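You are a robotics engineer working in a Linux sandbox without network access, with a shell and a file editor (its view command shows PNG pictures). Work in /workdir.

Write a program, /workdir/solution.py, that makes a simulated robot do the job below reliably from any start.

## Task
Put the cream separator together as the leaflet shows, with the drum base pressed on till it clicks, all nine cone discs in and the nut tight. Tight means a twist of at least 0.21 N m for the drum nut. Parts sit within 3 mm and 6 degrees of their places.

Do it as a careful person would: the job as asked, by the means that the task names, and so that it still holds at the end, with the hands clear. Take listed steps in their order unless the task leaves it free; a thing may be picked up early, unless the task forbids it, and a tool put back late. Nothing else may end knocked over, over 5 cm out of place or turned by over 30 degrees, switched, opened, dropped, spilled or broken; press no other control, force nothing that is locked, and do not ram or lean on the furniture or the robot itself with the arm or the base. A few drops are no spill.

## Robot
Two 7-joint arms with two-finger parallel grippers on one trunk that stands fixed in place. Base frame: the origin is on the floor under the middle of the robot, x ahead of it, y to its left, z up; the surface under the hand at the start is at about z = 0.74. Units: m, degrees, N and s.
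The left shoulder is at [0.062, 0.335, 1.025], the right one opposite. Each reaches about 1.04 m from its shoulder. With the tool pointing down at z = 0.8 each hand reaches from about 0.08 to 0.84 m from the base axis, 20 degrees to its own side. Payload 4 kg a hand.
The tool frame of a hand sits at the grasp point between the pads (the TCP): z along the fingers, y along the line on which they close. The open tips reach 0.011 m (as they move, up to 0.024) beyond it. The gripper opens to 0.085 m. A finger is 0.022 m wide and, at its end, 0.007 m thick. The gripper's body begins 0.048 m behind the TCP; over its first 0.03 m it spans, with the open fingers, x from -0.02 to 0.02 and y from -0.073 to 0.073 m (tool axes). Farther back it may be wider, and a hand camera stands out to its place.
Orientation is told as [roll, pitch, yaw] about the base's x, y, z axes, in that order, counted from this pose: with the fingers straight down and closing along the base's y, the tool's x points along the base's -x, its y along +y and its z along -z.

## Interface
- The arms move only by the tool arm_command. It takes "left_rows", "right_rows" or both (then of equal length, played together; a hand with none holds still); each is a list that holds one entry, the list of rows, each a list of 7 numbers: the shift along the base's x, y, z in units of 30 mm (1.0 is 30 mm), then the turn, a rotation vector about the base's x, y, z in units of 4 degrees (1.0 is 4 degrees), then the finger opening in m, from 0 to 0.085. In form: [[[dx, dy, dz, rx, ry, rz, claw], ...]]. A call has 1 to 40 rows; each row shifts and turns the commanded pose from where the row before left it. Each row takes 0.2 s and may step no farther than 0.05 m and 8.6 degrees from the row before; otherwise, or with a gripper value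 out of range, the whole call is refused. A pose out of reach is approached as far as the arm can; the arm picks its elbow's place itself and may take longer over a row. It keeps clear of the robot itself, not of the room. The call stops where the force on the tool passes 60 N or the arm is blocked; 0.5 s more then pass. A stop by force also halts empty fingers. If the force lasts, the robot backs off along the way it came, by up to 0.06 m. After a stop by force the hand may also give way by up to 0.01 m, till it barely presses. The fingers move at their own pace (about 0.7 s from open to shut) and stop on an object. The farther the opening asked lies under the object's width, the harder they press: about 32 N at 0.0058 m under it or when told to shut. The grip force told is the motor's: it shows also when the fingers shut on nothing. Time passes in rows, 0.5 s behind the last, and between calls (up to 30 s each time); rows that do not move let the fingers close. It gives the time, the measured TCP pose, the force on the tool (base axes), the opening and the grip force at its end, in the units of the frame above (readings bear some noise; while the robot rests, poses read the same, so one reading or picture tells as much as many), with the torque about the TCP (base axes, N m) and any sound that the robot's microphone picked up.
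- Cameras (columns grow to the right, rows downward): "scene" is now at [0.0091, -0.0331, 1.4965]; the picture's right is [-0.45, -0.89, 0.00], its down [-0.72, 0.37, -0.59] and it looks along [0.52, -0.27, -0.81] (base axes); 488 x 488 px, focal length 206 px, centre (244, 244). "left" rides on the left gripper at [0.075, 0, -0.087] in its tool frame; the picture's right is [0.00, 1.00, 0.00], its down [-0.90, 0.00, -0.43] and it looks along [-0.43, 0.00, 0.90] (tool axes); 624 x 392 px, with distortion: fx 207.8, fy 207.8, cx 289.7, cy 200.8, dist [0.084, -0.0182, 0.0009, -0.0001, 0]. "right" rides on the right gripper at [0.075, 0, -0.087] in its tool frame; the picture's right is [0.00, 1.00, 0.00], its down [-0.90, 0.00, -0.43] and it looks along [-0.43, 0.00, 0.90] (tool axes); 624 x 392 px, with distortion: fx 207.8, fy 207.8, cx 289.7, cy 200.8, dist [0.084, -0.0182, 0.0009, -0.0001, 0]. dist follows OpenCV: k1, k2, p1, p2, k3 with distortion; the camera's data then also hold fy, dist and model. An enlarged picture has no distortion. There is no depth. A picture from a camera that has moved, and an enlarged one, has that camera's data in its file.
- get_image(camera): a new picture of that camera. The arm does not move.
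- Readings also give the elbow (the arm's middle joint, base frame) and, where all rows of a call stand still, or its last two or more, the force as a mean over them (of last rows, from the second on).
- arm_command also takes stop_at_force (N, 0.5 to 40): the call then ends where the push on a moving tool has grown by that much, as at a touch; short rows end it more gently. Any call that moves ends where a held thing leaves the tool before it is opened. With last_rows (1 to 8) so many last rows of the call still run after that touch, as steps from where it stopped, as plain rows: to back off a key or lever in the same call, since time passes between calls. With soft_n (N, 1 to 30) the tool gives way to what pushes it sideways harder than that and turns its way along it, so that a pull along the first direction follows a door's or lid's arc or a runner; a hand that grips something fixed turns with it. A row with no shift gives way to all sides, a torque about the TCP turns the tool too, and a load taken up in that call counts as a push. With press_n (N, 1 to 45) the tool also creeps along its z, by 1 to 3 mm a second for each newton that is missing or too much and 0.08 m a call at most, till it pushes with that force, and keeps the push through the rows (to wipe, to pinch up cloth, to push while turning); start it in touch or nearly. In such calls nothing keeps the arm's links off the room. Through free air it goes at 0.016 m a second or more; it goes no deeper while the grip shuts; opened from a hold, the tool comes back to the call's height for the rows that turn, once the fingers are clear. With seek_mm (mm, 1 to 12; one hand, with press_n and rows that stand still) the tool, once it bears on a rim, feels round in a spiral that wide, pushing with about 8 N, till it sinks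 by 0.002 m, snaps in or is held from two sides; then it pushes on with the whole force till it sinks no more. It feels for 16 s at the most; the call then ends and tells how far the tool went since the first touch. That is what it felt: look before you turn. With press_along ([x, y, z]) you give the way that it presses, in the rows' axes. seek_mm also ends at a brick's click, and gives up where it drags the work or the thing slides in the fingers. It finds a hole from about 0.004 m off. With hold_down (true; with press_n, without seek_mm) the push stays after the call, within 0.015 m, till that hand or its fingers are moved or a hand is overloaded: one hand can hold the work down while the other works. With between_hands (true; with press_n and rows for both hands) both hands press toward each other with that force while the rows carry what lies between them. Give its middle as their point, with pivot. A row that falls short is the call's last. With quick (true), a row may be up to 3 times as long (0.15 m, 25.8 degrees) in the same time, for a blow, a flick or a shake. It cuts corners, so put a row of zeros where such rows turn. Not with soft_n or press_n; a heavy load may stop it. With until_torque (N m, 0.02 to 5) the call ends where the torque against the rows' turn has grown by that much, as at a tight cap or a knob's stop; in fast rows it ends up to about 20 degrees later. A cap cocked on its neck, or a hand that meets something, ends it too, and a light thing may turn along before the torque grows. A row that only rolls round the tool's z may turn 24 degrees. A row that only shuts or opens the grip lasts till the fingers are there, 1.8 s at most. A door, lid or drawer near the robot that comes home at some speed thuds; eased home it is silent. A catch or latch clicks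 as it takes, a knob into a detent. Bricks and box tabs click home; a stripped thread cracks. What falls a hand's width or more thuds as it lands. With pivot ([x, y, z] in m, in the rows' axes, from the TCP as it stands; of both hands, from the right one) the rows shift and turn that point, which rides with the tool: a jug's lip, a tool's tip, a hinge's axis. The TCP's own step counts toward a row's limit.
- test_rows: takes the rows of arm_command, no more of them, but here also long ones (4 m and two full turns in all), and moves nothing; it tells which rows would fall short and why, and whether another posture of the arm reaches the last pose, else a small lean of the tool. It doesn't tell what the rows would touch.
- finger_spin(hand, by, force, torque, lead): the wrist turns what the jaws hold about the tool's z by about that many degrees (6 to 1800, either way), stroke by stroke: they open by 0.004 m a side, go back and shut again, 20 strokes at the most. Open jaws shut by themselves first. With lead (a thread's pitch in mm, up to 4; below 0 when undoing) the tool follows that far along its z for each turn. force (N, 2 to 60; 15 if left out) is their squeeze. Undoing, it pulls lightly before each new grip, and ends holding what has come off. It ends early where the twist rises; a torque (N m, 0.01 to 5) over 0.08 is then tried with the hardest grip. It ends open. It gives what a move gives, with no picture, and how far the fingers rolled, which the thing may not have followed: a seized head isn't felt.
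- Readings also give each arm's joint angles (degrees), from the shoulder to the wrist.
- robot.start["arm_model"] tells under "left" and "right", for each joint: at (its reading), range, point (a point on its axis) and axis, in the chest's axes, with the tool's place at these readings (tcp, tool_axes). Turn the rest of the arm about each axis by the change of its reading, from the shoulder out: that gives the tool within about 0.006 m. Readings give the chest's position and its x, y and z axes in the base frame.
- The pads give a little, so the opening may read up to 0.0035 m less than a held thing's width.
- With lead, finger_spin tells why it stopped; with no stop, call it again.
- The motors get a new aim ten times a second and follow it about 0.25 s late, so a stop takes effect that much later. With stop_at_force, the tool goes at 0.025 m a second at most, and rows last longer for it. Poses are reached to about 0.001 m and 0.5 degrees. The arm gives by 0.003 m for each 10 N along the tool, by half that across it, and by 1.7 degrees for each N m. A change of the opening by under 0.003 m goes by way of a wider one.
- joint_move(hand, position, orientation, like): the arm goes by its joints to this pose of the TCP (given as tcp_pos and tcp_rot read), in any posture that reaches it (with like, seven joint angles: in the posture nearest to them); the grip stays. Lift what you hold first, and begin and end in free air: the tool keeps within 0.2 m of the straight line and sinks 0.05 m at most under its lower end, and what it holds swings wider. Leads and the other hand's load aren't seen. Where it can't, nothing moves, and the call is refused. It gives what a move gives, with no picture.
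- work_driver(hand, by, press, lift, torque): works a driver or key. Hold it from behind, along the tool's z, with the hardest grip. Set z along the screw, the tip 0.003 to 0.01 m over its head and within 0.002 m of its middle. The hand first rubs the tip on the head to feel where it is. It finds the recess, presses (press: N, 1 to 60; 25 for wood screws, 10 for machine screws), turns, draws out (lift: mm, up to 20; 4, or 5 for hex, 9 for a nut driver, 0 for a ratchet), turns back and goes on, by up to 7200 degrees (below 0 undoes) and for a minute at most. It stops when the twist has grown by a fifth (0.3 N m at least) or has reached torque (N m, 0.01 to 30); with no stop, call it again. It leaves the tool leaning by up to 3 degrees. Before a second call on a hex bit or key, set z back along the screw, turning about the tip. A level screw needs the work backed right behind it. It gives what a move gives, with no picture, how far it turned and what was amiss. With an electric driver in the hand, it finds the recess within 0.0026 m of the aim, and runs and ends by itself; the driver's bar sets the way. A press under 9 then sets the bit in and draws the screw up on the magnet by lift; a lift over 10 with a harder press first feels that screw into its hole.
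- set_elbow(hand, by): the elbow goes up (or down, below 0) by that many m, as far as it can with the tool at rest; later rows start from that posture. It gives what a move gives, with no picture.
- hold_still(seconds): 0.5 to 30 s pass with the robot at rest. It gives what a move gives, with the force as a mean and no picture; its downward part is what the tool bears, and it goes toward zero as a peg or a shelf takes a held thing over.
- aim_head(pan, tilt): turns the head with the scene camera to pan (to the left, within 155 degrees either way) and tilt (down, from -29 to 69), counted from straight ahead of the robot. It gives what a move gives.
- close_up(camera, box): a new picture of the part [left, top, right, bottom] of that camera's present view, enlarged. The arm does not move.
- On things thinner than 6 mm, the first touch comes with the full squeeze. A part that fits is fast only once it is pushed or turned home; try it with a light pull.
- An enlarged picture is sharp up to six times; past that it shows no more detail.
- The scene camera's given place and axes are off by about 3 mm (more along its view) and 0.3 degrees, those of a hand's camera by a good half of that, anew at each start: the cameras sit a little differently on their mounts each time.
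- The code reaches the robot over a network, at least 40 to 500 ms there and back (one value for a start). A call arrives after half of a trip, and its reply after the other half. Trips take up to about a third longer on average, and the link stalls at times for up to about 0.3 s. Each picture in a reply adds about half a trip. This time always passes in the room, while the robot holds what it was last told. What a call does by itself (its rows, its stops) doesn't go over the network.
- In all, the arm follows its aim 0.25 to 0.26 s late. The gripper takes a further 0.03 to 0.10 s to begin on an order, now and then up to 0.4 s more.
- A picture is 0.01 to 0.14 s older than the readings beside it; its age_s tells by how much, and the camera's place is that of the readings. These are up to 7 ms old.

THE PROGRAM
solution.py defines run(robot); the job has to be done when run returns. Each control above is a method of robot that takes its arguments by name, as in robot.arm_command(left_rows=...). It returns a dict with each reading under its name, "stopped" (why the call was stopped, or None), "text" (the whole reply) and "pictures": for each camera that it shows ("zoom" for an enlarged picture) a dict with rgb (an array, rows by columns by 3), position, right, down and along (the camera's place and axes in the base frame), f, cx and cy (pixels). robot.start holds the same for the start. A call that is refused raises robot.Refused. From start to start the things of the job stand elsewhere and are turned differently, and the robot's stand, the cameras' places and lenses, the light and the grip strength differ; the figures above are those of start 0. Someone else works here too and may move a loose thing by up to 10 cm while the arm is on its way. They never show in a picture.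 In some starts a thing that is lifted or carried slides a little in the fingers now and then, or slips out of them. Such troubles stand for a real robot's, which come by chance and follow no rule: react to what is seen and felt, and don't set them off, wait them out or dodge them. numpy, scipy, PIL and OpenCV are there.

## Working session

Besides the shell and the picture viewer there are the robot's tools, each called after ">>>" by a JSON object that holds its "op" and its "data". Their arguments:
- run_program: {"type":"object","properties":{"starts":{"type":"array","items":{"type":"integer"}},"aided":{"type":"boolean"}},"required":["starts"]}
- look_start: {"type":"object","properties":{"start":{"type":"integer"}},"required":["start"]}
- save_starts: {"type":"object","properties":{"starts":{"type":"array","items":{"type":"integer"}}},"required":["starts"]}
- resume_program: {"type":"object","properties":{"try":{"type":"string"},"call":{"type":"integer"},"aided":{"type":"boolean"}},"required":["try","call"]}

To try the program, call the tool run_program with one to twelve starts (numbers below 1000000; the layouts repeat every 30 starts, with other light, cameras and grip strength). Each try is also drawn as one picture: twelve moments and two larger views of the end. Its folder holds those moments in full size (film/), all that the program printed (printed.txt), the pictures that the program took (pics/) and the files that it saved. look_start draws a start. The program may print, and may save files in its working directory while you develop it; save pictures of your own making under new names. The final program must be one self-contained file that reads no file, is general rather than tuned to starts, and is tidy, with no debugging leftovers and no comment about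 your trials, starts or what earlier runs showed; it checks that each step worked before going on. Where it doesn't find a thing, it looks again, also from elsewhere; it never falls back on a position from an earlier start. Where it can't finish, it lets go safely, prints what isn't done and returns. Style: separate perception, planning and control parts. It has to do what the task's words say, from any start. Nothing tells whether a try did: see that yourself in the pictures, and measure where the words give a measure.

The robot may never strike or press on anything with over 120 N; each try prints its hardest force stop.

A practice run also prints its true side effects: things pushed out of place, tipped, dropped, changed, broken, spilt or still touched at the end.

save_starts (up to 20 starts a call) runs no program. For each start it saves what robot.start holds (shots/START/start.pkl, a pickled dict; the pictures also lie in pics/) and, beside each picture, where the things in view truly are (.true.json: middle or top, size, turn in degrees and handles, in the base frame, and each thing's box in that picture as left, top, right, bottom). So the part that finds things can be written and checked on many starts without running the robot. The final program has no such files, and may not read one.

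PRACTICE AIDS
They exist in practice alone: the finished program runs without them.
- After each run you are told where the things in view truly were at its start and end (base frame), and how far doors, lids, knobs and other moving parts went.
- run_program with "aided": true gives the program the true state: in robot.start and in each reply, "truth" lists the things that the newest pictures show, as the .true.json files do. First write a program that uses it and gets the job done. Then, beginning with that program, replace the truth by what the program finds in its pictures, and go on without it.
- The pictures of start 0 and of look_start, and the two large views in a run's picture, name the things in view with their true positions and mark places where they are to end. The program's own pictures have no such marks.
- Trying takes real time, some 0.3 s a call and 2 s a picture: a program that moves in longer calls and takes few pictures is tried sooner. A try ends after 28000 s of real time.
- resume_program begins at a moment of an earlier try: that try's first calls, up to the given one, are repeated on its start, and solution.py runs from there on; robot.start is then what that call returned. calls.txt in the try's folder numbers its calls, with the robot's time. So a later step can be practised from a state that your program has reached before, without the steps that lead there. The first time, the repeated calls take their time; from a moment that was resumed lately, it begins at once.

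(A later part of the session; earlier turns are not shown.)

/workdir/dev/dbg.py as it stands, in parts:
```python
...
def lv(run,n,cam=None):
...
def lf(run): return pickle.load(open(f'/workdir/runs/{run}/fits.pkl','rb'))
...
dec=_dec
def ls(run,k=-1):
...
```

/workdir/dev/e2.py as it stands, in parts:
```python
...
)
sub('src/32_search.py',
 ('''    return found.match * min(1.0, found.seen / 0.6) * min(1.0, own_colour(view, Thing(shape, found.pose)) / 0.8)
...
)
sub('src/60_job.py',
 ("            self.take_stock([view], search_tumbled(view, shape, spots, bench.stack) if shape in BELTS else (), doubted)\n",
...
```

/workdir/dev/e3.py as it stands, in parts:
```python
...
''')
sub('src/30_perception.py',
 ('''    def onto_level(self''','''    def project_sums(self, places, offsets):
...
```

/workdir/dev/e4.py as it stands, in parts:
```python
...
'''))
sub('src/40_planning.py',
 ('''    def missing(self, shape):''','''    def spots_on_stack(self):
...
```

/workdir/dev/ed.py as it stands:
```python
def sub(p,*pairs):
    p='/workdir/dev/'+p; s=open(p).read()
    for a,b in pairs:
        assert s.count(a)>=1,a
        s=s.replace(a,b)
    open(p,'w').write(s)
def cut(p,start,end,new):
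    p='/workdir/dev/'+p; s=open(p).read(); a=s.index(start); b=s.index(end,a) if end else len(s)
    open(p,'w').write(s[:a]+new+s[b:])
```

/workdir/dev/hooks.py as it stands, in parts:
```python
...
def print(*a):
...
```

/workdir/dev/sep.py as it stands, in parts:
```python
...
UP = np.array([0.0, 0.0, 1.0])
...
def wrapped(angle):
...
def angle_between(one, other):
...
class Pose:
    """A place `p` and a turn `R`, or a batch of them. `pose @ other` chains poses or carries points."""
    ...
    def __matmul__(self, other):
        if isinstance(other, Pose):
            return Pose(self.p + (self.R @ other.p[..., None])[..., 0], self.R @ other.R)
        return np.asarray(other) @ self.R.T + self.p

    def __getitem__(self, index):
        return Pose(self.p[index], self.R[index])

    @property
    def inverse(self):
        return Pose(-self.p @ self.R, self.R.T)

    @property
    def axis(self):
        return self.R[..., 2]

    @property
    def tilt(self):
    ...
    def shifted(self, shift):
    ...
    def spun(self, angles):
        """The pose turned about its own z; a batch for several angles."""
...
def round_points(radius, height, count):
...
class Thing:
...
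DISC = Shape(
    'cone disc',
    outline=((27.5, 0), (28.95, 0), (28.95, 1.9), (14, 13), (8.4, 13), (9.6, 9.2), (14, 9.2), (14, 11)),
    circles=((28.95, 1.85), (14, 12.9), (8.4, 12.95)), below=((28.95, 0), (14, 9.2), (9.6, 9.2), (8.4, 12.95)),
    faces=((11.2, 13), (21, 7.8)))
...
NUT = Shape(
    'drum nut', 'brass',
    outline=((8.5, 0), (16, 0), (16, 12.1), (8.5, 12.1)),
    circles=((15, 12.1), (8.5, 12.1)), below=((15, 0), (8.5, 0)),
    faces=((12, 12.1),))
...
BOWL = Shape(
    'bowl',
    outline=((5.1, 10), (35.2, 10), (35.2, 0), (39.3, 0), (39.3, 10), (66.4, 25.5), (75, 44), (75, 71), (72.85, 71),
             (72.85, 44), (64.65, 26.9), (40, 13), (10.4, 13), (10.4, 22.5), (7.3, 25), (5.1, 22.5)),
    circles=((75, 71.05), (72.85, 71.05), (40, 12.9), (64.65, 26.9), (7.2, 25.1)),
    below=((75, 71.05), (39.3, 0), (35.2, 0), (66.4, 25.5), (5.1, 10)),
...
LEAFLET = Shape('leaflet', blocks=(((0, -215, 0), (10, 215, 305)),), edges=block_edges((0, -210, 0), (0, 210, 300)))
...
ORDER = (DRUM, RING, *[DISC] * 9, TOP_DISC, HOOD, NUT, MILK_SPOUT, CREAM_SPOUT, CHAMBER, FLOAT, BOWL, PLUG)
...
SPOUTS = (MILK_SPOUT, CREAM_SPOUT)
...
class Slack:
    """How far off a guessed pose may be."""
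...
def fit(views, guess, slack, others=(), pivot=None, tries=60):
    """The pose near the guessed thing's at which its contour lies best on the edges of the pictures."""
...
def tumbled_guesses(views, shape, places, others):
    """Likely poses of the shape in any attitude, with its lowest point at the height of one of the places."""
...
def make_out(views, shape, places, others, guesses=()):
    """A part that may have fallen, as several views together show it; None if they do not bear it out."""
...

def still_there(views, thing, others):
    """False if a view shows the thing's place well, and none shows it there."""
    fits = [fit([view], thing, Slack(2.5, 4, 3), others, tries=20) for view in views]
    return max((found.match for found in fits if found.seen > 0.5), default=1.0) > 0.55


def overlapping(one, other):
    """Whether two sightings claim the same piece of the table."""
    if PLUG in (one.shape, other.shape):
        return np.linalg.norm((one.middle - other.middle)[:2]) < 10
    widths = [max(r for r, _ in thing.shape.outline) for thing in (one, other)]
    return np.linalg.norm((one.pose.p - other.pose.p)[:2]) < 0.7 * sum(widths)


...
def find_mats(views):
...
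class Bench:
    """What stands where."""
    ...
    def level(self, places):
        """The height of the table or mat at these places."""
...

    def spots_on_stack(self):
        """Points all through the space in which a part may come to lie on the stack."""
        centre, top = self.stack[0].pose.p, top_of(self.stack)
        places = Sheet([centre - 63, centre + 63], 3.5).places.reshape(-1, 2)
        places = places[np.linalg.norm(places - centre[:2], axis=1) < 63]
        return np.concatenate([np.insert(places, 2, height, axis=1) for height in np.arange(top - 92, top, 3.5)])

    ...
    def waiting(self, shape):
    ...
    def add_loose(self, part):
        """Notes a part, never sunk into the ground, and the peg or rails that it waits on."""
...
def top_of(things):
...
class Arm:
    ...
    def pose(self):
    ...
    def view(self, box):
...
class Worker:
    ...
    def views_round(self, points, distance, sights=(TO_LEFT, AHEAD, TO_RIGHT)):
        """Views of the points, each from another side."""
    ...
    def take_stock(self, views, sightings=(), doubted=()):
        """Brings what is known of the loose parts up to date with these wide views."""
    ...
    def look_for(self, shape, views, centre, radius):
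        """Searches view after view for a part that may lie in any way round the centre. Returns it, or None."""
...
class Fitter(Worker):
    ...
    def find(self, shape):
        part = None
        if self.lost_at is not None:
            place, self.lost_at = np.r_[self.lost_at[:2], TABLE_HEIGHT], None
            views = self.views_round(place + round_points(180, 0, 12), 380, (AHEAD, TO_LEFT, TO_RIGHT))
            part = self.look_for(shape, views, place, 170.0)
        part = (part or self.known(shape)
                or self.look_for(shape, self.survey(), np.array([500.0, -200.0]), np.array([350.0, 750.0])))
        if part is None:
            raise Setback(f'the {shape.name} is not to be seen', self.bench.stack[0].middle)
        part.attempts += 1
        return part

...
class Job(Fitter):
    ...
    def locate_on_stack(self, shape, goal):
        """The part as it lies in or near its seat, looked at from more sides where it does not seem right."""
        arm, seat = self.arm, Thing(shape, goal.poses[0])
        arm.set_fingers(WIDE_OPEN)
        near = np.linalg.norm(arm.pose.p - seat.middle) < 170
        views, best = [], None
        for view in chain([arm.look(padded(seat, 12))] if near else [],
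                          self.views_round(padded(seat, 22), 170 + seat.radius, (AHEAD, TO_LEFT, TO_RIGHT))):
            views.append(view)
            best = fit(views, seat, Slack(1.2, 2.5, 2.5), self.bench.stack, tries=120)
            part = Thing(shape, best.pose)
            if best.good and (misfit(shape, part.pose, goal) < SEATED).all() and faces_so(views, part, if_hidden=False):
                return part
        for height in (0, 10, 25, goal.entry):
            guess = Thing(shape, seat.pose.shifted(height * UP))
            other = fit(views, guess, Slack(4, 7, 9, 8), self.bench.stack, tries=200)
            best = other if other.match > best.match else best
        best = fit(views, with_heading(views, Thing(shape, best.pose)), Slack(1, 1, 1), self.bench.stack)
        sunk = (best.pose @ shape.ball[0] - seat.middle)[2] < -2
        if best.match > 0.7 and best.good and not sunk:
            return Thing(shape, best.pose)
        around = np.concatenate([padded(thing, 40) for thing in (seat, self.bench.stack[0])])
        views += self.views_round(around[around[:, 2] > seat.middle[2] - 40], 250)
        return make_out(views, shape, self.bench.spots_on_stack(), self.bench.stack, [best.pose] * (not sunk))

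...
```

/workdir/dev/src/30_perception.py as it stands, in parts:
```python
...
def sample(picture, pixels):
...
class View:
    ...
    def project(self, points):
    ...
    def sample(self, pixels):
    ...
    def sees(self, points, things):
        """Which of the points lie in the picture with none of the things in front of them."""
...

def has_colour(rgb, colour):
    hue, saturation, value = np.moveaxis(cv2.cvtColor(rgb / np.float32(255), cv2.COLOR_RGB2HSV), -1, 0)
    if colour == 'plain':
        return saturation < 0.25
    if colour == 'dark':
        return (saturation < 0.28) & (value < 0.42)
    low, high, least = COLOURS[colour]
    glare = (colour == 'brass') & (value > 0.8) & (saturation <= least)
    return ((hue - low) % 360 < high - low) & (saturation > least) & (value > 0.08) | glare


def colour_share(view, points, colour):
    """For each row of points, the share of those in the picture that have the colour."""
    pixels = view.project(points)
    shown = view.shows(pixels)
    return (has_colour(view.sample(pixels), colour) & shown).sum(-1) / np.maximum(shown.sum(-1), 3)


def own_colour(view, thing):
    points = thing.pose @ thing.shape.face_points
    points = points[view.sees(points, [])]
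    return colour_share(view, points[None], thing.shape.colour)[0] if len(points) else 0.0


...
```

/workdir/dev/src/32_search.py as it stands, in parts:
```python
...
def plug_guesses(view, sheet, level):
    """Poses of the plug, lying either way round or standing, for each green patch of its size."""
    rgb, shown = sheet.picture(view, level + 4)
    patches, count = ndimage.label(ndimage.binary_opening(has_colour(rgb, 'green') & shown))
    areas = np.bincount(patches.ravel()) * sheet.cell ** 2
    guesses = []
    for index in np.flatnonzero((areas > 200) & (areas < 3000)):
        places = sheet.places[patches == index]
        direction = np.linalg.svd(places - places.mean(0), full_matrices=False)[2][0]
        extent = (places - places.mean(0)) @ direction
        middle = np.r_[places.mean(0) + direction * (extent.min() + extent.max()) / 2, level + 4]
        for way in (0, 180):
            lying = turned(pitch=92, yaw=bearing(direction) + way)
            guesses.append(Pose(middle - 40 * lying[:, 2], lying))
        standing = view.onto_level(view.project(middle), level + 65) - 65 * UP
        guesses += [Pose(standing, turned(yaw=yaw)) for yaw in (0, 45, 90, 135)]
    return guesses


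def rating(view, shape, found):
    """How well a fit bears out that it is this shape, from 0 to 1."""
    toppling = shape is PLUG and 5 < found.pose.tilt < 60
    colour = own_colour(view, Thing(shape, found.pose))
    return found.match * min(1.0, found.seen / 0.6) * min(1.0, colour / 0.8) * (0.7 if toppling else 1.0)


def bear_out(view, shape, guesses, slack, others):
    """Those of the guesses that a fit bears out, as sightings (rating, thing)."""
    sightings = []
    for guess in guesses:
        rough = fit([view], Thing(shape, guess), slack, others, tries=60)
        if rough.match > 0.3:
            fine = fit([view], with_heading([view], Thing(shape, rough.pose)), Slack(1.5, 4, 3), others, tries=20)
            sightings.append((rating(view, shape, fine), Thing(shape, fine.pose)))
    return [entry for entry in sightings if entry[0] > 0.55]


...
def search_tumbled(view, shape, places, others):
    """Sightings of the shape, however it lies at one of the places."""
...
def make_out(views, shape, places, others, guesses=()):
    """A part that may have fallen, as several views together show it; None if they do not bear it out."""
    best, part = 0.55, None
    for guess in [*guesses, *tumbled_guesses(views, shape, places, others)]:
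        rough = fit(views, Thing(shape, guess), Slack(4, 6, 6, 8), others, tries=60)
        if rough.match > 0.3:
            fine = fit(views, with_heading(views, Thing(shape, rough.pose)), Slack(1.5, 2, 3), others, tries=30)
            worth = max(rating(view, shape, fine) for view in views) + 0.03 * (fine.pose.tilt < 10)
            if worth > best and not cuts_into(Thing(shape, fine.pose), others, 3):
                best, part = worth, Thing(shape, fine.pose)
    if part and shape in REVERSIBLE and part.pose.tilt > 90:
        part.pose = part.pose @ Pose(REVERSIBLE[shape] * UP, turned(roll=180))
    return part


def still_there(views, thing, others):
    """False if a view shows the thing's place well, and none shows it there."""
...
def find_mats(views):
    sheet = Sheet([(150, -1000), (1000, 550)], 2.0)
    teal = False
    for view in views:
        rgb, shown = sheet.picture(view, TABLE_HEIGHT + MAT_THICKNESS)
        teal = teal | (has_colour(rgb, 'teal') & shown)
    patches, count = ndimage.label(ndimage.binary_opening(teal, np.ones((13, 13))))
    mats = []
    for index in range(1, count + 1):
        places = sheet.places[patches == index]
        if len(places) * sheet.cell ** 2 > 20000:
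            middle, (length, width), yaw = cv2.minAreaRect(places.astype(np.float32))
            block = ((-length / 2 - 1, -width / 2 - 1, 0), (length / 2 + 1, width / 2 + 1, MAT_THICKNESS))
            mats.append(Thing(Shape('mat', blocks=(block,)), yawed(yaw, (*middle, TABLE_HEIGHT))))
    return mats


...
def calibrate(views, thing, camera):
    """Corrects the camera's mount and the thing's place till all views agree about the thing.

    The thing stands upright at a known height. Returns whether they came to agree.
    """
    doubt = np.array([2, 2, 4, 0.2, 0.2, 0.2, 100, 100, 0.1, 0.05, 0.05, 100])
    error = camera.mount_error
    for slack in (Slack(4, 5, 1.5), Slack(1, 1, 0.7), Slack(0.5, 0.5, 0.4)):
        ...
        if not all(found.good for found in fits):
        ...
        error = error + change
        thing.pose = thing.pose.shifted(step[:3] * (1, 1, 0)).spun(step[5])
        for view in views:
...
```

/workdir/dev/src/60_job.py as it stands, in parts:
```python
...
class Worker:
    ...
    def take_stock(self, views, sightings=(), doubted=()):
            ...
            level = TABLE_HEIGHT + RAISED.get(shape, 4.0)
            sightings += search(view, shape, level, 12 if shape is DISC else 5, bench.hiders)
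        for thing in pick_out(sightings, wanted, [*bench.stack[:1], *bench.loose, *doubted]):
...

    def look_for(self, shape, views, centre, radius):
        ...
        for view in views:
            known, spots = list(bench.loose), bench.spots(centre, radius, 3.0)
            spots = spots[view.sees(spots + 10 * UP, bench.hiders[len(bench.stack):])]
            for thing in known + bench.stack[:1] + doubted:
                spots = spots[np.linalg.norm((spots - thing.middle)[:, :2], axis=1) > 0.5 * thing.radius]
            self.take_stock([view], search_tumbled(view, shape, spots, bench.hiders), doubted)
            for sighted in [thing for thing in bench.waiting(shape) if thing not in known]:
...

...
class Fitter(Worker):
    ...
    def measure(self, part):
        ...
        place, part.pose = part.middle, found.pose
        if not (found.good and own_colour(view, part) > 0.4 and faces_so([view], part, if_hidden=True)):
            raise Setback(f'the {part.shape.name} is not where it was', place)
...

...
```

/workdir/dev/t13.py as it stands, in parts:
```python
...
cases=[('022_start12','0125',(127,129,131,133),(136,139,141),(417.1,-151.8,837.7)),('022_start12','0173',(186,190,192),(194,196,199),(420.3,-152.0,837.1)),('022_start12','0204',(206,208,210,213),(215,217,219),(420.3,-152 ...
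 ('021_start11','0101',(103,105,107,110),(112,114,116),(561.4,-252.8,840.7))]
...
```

View /workdir/v/a.png

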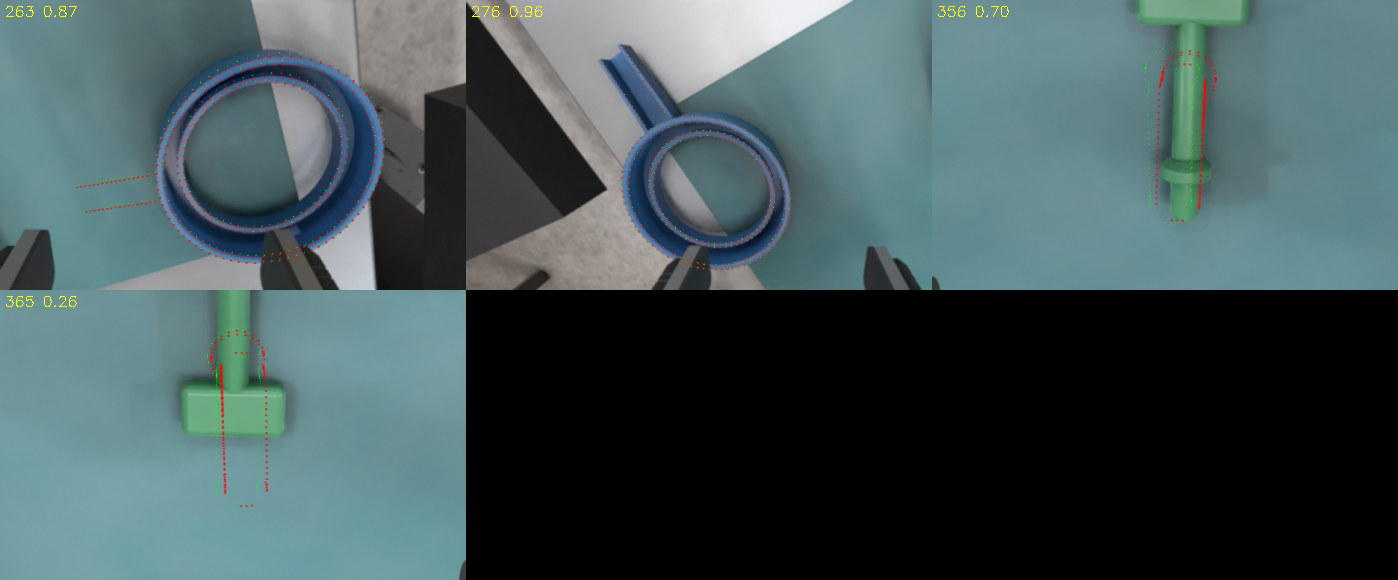

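```bash
cd /workdir/dev; python3 - <<'E'
from ed import *
sub('src/30_perception.py',
('''def has_colour(rgb, colour):
''','''def has_colour(rgb, colour):
    """How far each pixel has the colour, from 0 to 1."""
'''),
('''    return ((hue - low) % 360 < high - low) & (saturation > least) & (value > 0.08) | glare
''','''    return ((hue - low) % 360 < high - low) * (saturation > least) * (value > 0.08) + 0.65 * glare
'''),
("    return (has_colour(view.sample(pixels), colour) & shown).sum(-1)","    return (has_colour(view.sample(pixels), colour) * shown).sum(-1)"),
('''def own_colour(view, thing):
    points = thing.pose @ thing.shape.face_points
    points = points[view.sees(points, [])]
    return colour_share(view, points[None], thing.shape.colour)[0] if len(points) else 0.0
''','''def own_colour(views, thing, others=()):
    """The share of the thing's visible faces that have its colour."""
    points = thing.pose @ thing.shape.face_points
    coloured = np.concatenate([has_colour(view.sample(view.project(points)[None]), thing.shape.colour)[0]
                               [view.sees(points, others)] for view in views])
    return coloured.sum() / max(len(coloured), 3)
'''))
sub('src/32_search.py',
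("has_colour(rgb, 'green') & shown","has_colour(rgb, 'green') * shown"),
("    teal = False\n","    teal = 0.0\n"),
("teal = teal | (has_colour(rgb, 'teal') & shown)","teal = teal + has_colour(rgb, 'teal') * shown"),
("def rating(view, shape, found):","def rating(views, shape, found, others):"),
("colour = own_colour(view, Thing(shape, found.pose))","colour = own_colour(views, Thing(shape, found.pose), others)"),
("sightings.append((rating(view, shape, fine),","sightings.append((rating([view], shape, fine, others),"),
("worth = max(rating(view, shape, fine) for view in views) + 0.03","worth = rating(views, shape, fine, others) + 0.03"),
("    best, part = 0.55, None","    best, part = 0.62, None"),
("0.1, 0.05, 0.05, 100])","0.1, 0.05, 0.05, 0.05])"),
("thing.pose.shifted(step[:3] * (1, 1, 0)).spun(step[5])","thing.pose.shifted(step[:3] * (1, 1, 0))"),
("The thing stands upright at a known height.","The thing is round and stands upright at a known height."))
sub('src/60_job.py',
("own_colour(view, part) > 0.4","own_colour([view], part) > 0.4"),
("12 if shape is DISC else 5","14 if shape in (DISC, NUT) else 5"),
('''            known, spots = list(bench.loose), bench.spots(centre, radius, 3.0)
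''','''            known = [thing for thing in bench.loose if still_there([view], thing, bench.hiders)]
            spots = bench.spots(centre, radius, 3.0)
'''),
('''search_tumbled(view, shape, spots, bench.hiders), doubted)''','''search_tumbled(view, shape, spots, bench.hiders + known), doubted)'''))
E
sed -n '/def take_stock/,/def locate_leaflet/p' src/60_job.py; df -h /workdir | tail -1; du -sh /workdir/runs
```

```text
    def take_stock(self, views, sightings=(), doubted=()):
        """Brings what is known of the loose parts up to date with these wide views."""
        bench = self.bench
        wanted = [*bench.to_mount] + [HOUSING, SOCKET] * (not bench.stack)
        bench.loose = [thing for thing in bench.loose if still_there(views, thing, bench.hiders)]
        for thing in bench.loose:
            wanted.remove(thing.shape)
        sightings = [*sightings]
        for view, shape in product(views, dict.fromkeys(wanted)):
            level = TABLE_HEIGHT + RAISED.get(shape, 4.0)
            sightings += search(view, shape, level, 14 if shape in (DISC, NUT) else 5, bench.hiders)
        for thing in pick_out(sightings, wanted, [*bench.stack[:1], *bench.loose, *doubted]):
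            if thing.shape in ORDER:
                bench.add_loose(thing)
            else:
                (bench.stack if thing.shape is HOUSING else bench.fixtures).append(thing)

    def look_for(self, shape, views, centre, radius):
        """Searches view after view for a part that may lie in any way round the centre. Returns it, or None."""
        bench, doubted = self.bench, []
        for view in views:
            known = [thing for thing in bench.loose if still_there([view], thing, bench.hiders)]
            spots = bench.spots(centre, radius, 3.0)
            spots = spots[view.sees(spots + 10 * UP, bench.hiders[len(bench.stack):])]
            for thing in known + bench.stack[:1] + doubted:
                spots = spots[np.linalg.norm((spots - thing.middle)[:, :2], axis=1) > 0.5 * thing.radius]
            self.take_stock([view], search_tumbled(view, shape, spots, bench.hiders + known), doubted)
            for sighted in [thing for thing in bench.waiting(shape) if thing not in known]:
                close = list(self.views_round(padded(sighted, 30), 160 + 1.5 * sighted.radius, (TO_LEFT, TO_RIGHT)))
                bench.loose.remove(sighted)
                spots = bench.spots(sighted.middle, 20.0, 2.0)
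                part = make_out(close, shape, spots, bench.hiders + bench.loose, [sighted.pose])
                if part:
                    bench.add_loose(part)
                    return part
                doubted.append(sighted)
        return None

    def locate_leaflet(self):
/dev/vda        252G  2.9G   79G   4% /
1.4G	/workdir/runs
```

```bash
cd /workdir/dev; python3 - <<'E'
from ed import *
cut('src/40_planning.py',"    def spots_on_stack","    @property\n    def hiders",'''    def spots_among(self, centre, radius, gap):
        """Points all through the space round the centre in which a part may come to lie on or in other things."""
        ground = self.spots(centre, radius, gap)
        ground = ground[np.linalg.norm((ground - centre)[:, :2], axis=1) < radius]
        tops = np.max([top_of([thing]) * (np.linalg.norm((ground - thing.middle)[:, :2], axis=1) < thing.radius + 15)
                       for thing in self.stack + self.loose], axis=0)
        levels = [ground + height * UP for height in np.arange(gap, 270, gap)]
        return np.concatenate([level[(tops - 94 < level[:, 2]) & (level[:, 2] < tops + gap / 2)] for level in levels])

''')
sub('src/60_job.py',
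('''        bench.loose = [thing for thing in bench.loose if still_there(views, thing, bench.hiders)]
        for thing''','''        for thing'''),
('''        """Brings what is known of the loose parts up to date with these wide views."""''','''        """Notes what these wide views show of the things that are not yet known."""'''),
('''            known = [thing for thing in bench.loose if still_there([view], thing, bench.hiders)]
            spots = bench.spots(centre, radius, 3.0)
''','''            bench.loose = [thing for thing in bench.loose if still_there(view, thing, bench.hiders)]
            known, spots = list(bench.loose), bench.spots(centre, radius, 3.0)
'''),
('''    def locate_leaflet(self):
''','''    def look_among(self, shape, place):
        """Searches for a part that may have come to lie on or in other things round a place. Returns it, or None."""
        bench = self.bench
        spots = bench.spots_among(place, 100.0, 4.5)
        if not len(spots):
            return None
        views = list(self.views_round(place + round_points(125, 35, 12), 300))
        part = make_out(views, shape, spots, bench.hiders + bench.loose)
        if part:
            bench.add_loose(part)
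        return part

    def locate_leaflet(self):
'''),
("part = self.look_for(shape, views, place, 170.0)\n","part = self.look_for(shape, views, place, 170.0) or self.look_among(shape, place)\n"),
("        return make_out(views, shape, self.bench.spots_on_stack(), self.bench.stack, [best.pose] * (not sunk))",
"        spots = self.bench.spots_among(seat.pose.p, 63.0, 3.5)\n        return make_out(views, shape, spots, self.bench.stack, [best.pose] * (not sunk))"))
cut('src/32_search.py',"def still_there","def overlapping",'''def still_there(view, thing, others):
    """False if the view shows the thing's place well, and does not show it there."""
    found = fit([view], thing, Slack(2.5, 4, 3), others, tries=20)
    return found.seen < 0.5 or found.match > 0.55


''')
E
cat > t22.py <<'E'
from mv import *
import sep
# offline survey: compare with the truth
for run in sorted(glob.glob('/workdir/runs/0*')):
    R=run.split('/')[-1]; s=int(R.split('start')[1])
    if R not in sys.argv[1:] and sys.argv[1:]: continue
    if R[:3] in ('008','009','012','014','016','018') or R[:3]<'011' or R=='017_start6': continue
    try: st=ls(R,0)
    except Exception: continue
    ns=[int(f[-8:-4]) for f in sorted(glob.glob(f'/workdir/runs/{R}/view*.pkl'))][:4]
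    V=[lv(R,n) for n in ns]; w=object.__new__(Worker); w.bench=b=Bench(); b.fixtures=[t for t in st['bench'].fixtures if t.shape is LEAFLET]; b.mats=find_mats(V); t=time.time(); w.take_stock(V)
    F=lf(R); bad=[]
    for sh in dict.fromkeys(ORDER):
        M=[dec(f['pose']) for f in F if dec(f['guess']).shape is sh and f['where'].endswith(('measure>fit','measure')) and f['match']>.85]
        G=b.waiting(sh)
        if len(G)!=ORDER.count(sh): bad.append((sh.name,len(G)))
        elif M and sh is not DISC:
            d=np.linalg.norm(G[0].pose.p-M[0].p)
            if d>8 or (sh in SPOUTS and abs(wrapped(G[0].pose.heading-M[0].heading))>6): bad.append((sh.name,round(d),ps(G[0].pose),ps(M[0])))
    print(R,f'{time.time()-t:.0f}s',len(b.mats),bad,flush=True)
E
time timeout 570 python3 t22.py
```

```text
011_start0 17s 2 []
011_start4 19s 2 []
015_start1 22s 2 []
015_start2 20s 2 []
017_start5 21s 2 []
019_start6 21s 2 [('milk spout', 3, '(497.8,-303.1,751.1) tilt 0.9 hd -96.1', '(497.7,-302.9,748.1) tilt 0.1 hd 2.6')]
019_start7 17s 2 [('plug', 8, '(572.8,-690.2,758.7) tilt 93.8 hd -157.9', '(566.5,-685.3,756.2) tilt 92.3 hd -140.0')]
020_start8 17s 2 [('drum nut', 10, '(825.3,103.5,747.7) tilt 2.9 hd 0.6', '(831.8,104.5,739.8) tilt 0.1 hd 0.6')]
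020_start9 19s 2 []
021_start10 16s 2 [('drum nut', 20, '(371.1,51.2,765.4) tilt 13.5 hd 3.3', '(367.2,51.8,745.9) tilt 22.7 hd -129.6'), ('float', 26, '(498.9,11.1,748.2) tilt 0.5 hd -0.0', '(477.7,26.0,748.3) tilt 0.1 hd -0.0'), ('plug', 20, '(569.1,-465.2,748.2) tilt 4.6 hd 162.2', '(562.5,-482.0,756.8) tilt 93.1 hd -103.7')]
021_start11 14s 2 [('drum base', 53, '(417.1,-271.6,742.4) tilt 0.5 hd 0.0', '(394.3,-319.7,739.9) tilt 0.1 hd -0.0')]
022_start12 14s 2 []
022_start13 15s 2 []
023_start14 14s 2 []
023_start15 15s 2 []
023_start16 16s 2 [('drum nut', 12, '(608.1,280.4,758.3) tilt 10.3 hd -1.0', '(610.9,283.1,746.4) tilt 25.8 hd 90.8')]
023_start17 16s 2 []
real	4m55.330s
user	4m50.525s
sys	0m7.751s
```

```bash
cd /workdir/dev; python3 build.py dev; awk 'length>120' sep.py; python3 -m pyflakes sep.py 2>/dev/null; timeout 250 python3 t16.py 2>&1 | tail -3
```

```text
    p=make_out(V,DISC,b.spots_on_stack(),b.stack); print(R,s,f'{time.time()-t:.0f}s',p and ps(p.pose),flush=True)
                      ^^^^^^^^^^^^^^^^
AttributeError: 'Bench' object has no attribute 'spots_on_stack'
```

```bash
cd /workdir/dev; cat > t16.py <<'E'
from mv import *
exec(open('t13.py').read().split('out=[]')[0])
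for R,s,a,bb,tr in cases:
    st=ls(R,s); b=st['bench']; V=[lv(R,n) for n in a+bb]; t=time.time(); S=b.spots_among(b.stack[0].pose.p,63.,3.5)
    p=make_out(V,DISC,S,b.stack); print(R,s,len(S),S[:,2].min(),S[:,2].max(),f'{time.time()-t:.0f}s',p and ps(p.pose),flush=True)
print(len(b.spots_among(b.waiting(BOWL)[0].middle,100.,4.5)),len(b.spots_among(b.waiting(DISC)[3].middle,100.,4.5)),len(b.spots_among(np.array([900.,600,740]),100.,4.5)))
E
python3 t16.py; python3 build.py dev
```

```text
022_start12 0125 27135 806.5 897.5 21s None
022_start12 0173 27135 806.5 897.5 23s (420.3,-152.1,837.4) tilt 108.6 hd 64.4
022_start12 0204 27135 806.5 897.5 34s (420.3,-152.0,837.1) tilt 108.4 hd 64.2
021_start11 0101 27135 806.5 897.5 33s (561.4,-252.8,840.7) tilt 28.8 hd -88.1
24390 5208 0
```

```bash
cd /workdir/dev; cat > t23.py <<'E'
from mv import *
exec(open('t13.py').read().split('out=[]')[0])
R,s,a,bb,tr=cases[0]
st=ls(R,s); b=st['bench']; V=[lv(R,n) for n in a+bb]; S=b.spots_among(b.stack[0].pose.p,63.,3.5)
T=Pose(*pickle.load(open('/workdir/v/wedge12.pkl','rb')))
for g in tumbled_guesses(V,DISC,S,b.stack):
    d,an=np.linalg.norm(g.p-T.p),angle_between(g.axis,T.axis)
    print(ps(g),round(d),round(an),end=' ')
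    if d<14 and an<30:
        for sl,tries in ((Slack(4,6,6,8),60),(Slack(4,4,8,8),200)):
            f=fit(V,Thing(DISC,g),sl,b.stack,tries=tries); print('->',ps(f.pose),round(f.match,2),end='')
    print()
E
python3 t23.py
```

```text
(412.8,-171.8,814.0) tilt 15.0 hd -51.4 31 97 
(415.4,-172.3,814.0) tilt 15.0 hd -154.3 31 100 
(417.4,-155.8,842.3) tilt 150.0 hd 90.0 6 42 
(417.0,-149.7,827.0) tilt 45.0 hd 84.7 11 153 
(443.5,-185.4,849.1) tilt 60.0 hd -17.1 44 89 
(447.5,-177.4,878.0) tilt 120.0 hd -8.6 57 84 
(415.5,-182.9,835.3) tilt 150.0 hd -60.0 31 97 
(440.8,-176.6,862.0) tilt 45.0 hd 0.0 42 106 
(409.3,-181.4,817.5) tilt 15.0 hd 51.4 37 120 
(396.5,-197.2,831.8) tilt 135.0 hd -137.6 50 107 
(413.9,-204.8,821.0) tilt 30.0 hd -90.0 56 78 
(444.3,-169.6,830.5) tilt 45.0 hd 0.0 33 106 
(417.4,-169.3,849.3) tilt 150.0 hd -90.0 21 102 
(410.0,-185.7,839.5) tilt 120.0 hd -94.3 35 132 
(426.0,-196.9,835.3) tilt 150.0 hd -60.0 46 97 
(399.9,-129.1,835.5) tilt 90.0 hd -45.0 29 41 
```

```bash
cd /workdir; ls; ls dev dev/src; wc -l dev/src/*.py solution.py; ls runs | tail -20
```

```text
dev
pics
runs
shots
solution.py
start0
v
dev:
ba.py
ba1.py
ba2.py
ba3.py
ba4.py
build.py
dbg.py
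drops.py
e1.py
e2.py
e3.py
e4.py
e5.py
ed.py
fl.sh
h2.py
hooks.py
hough.py
lg.sh
lib0.py
m2.py
m3.py
m4.py
m5.py
mont.py
mv.py
nonut.py
sep.py
src
survey_test.py
t.py
t10.py
t11.py
t12.py
t13.py
t14.py
t15.py
t16.py
t17.py
t18.py
t19.py
t2.py
t20.py
t21.py
t22.py
t23.py
t3.py
t4.py
t5.py
t6.py
t7.py
t8.py
t9.py
tools.py
x1.py
x2.py
x3.py
x4.py
z1.py

dev/src:
10_geometry.py
20_kit.py
30_perception.py
32_search.py
40_planning.py
50_control.py
60_job.py
   250 dev/src/10_geometry.py
   139 dev/src/20_kit.py
   211 dev/src/30_perception.py
   308 dev/src/32_search.py
   522 dev/src/40_planning.py
   223 dev/src/50_control.py
   728 dev/src/60_job.py
  2476 solution.py
  4857 total
013_start4
014_start1
015_start1
015_start2
016_start1
017_start5
017_start6
018_start5
019_start6
019_start7
020_start8
020_start9
021_start10
021_start11
022_start12
022_start13
023_start14
023_start15
023_start16
023_start17
```

```bash
cd /workdir/dev; python3 build.py dev; tail -110 ../solution.py; nproc; df -h /workdir | tail -1
```

```text
        with suppress(*TROUBLES):
            self.park(self.arm)


def run(robot):
    job = Job(robot)
    try:
        job.persist(job.get_ready)
        while job.bench.to_mount:
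            job.persist(job.mount)
        job.persist(lambda: job.park(job.arm))
    except TROUBLES:
        job.give_up()
    left = [shape.name for shape in job.bench.to_mount]
    print(f'Not done: {", ".join(left)}.' if left else 'The separator is put together.')


# ---- development hooks (not part of the final program)
import pickle as _pk, base64 as _b64, io as _io, zlib as _z, sys as _sys, traceback as _tb, time as _time, copy as _copy
np.set_printoptions(precision=1, suppress=True, linewidth=200)
_SH = {k: v for k, v in list(globals().items()) if isinstance(v, Shape)}
_LOG = open('log.txt', 'w'); _N = [0]; _FITS = []; _JOB = [None]
def _p(*a):
    _LOG.write(' '.join(map(str, a)) + '\n'); _LOG.flush()
def _ps(p): return f'({p.p[0]:.1f},{p.p[1]:.1f},{p.p[2]:.1f} t{p.tilt:.1f} h{p.heading:.1f})'
def _enc(o):
    if isinstance(o, Shape):
        for k, v in _SH.items():
            if v is o: return ('#S', k)
        return ('#B', o.name, [[list(map(float, c)) for c in b] for b in o.blocks])
    if isinstance(o, Pose): return ('#P', o.p.tolist(), o.R.tolist())
    if isinstance(o, np.ndarray): return ('#A', o.tolist(), str(o.dtype))
    if isinstance(o, np.generic): return o.item()
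    if isinstance(o, (Thing, Camera, Bench, Slack, Reach)): return ('#O', type(o).__name__, _enc(o.__dict__))
    if isinstance(o, dict): return {k: _enc(v) for k, v in o.items()}
    if isinstance(o, (list, tuple)): return [_enc(v) for v in o]
    return o
def _dec(o):
    if isinstance(o, tuple):
        if o[0] == '#S': return _SH[o[1]]
        if o[0] == '#B': return Shape(o[1], blocks=tuple((tuple(a), tuple(b)) for a, b in o[2]))
        if o[0] == '#P': return Pose(o[1], o[2])
        if o[0] == '#A': return np.array(o[1], o[2])
        x = object.__new__(globals()[o[1]]); x.__dict__.update(_dec(o[2])); return x
    if isinstance(o, dict): return {k: _dec(v) for k, v in o.items()}
    if isinstance(o, list): return [_dec(v) for v in o]
    return o
def _where():
    return '>'.join(f.name for f in _tb.extract_stack()[:-2] if not f.name.startswith(('_', '<')) and f.name not in ('run', 'play', 'call', 'go', 'main', 'view', 'close_up'))[-60:]
_call = Link.call
_CMD = {}
def _logged(self, control, **k):
    _N[0] += 1
    before = self.readings
    r = _call(self, control, **k)
    if control == 'close_up':
        z = r['pictures']['zoom']; z['n'] = _N[0]; z['hand'] = k['camera']
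    o = {a: b for a, b in k.items() if not a.endswith('rows') and a != 'hand'}
    side = 'left' if 'left_rows' in k or k.get('hand') == 'left' else 'right'
    if 'left_tcp_pos' in r and control != 'close_up':
        pos = np.array(r[side + '_tcp_pos']) * 1000
        if control == 'arm_command':
            _CMD[side] = _CMD.get(side, np.array(before[side + '_tcp_pos']) * 1000) + 30 * np.array(k[side + '_rows'][0])[:, :3].sum(0)
        off = pos - _CMD.get(side, pos)
        if r['stopped'] or 'press_n' in k or control != 'arm_command': _CMD[side] = pos
        tail = ' '.join(l for l in r['text'].split('\n') if not l.startswith(('left_', 'right_', 'time', 'chest', 'head pan', 'left joints allow', 'right joints allow')))
        tail = tail.replace("the commanded pose now lies on the row's line, as far along as the tool got", '').replace('the force on the tool changed by as much as was asked', 'TOUCH')
        _p(_N[0], f"{r['time']:.0f}s", _where()[-28:], '' if control == 'arm_command' else control, side[0], pos, np.round(r[side + '_tcp_rot']).astype(int), 'F', np.array(r[side + '_force']), f"w{r[side + '_gripper_width'] * 1000:.1f}", 'q', np.round(r[side + '_joint angles'][2:]).astype(int), o or '', tail[:400])
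    return r
Link.call = _logged
_vinit = View.__init__
def _view(self, picture, camera):
    _vinit(self, picture, camera); self.n = picture.get('n'); self.raw = picture
    if self.n: _pk.dump((dict(picture), _enc(camera)), open(f'view{self.n:04d}.pkl', 'wb'))
View.__init__ = _view
_fit = fit
def fit(views, guess, slack, others=(), pivot=None, tries=60):
    f = _fit(views, guess, slack, others, pivot, tries)
    w = _where()
    if 'search' not in w:
        s = guess.pose.step_to(f.pose)
        _p('   fit', w.split('>')[-2] if w.endswith('>fit') else w.split('>')[-1], [v.n for v in views], guess.shape.name, _ps(f.pose), 'step', s, f'm{f.match:.2f} s{f.seen:.2f}')
        _FITS.append(dict(views=[v.n for v in views], where=w, guess=_enc(guess), slack=_enc(slack), others=_enc(list(others)), pivot=_enc(pivot), tries=tries, pose=_enc(f.pose), match=f.match, hiders=[_enc(v.hiders) for v in views], cams=[_enc(v.camera) for v in views]))
    return f
def _checkpoint(job, tag):
    st = dict(bench=job.bench, arm=job.arm.side, extra={k: v for k, v in job.__dict__.items() if k not in ('link', 'arms', 'arm', 'bench', 'random')}, sounds=job.link.sounds,
              arms={s: {k: (v if k != 'lens' else {a: b for a, b in v.items() if a != 'rgb'}) for k, v in a.__dict__.items() if k != 'link'} for s, a in job.arms.items()})
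    _pk.dump((_N[0], tag, _enc(st)), open(f'state{_N[0]:04d}.pkl', 'wb')); _pk.dump(_FITS, open('fits.pkl', 'wb'))
    _p('== checkpoint', _N[0], tag)
def _restore(robot, blob):
    n, tag, st = _pk.loads(_z.decompress(_b64.b64decode(blob))); st = _dec(st); _N[0] = n
    job = object.__new__(Job); job.link = Link(robot); job.arms = {}; job.bench = st['bench']; job.fastened = False; job.__dict__.update(st['extra']); job.random = np.random.default_rng(0); job.link.sounds = st.get('sounds', [])
    if 'left_tcp_pos' not in robot.start: job.link.call('hold_still', seconds=0.5)
    for s, d in st['arms'].items():
        a = object.__new__(Arm); a.__dict__.update(d); a.reach.__dict__.setdefault('shunned', []); a.__dict__.setdefault('swung', False); a.link = job.link; a.lens['rgb'] = np.zeros((392, 624, 3), np.uint8); job.arms[s] = a
    job.arm = job.arms[st['arm']]
    return job
_mount = Job.mount
def _mount_logged(self):
    _JOB[0] = self; _checkpoint(self, self.bench.to_mount[0].name)
    _mount(self)
    t = self.bench.stack[-1]; b = self.bench.stack[0]; rel = b.pose.inverse @ t.pose
    _p('## placed', t.shape.name, _ps(rel), self.arm.side)
Job.mount = _mount_logged
_print = print
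def print(*a):
    _p('!!', *a); _print(*a)
    if _sys.exc_info()[0] not in (None, Setback): _p(_tb.format_exc()); _print('EXCEPTION')
_STATE = None
_UPTO = None
2
/dev/vda        252G  2.9G   79G   4% /
```

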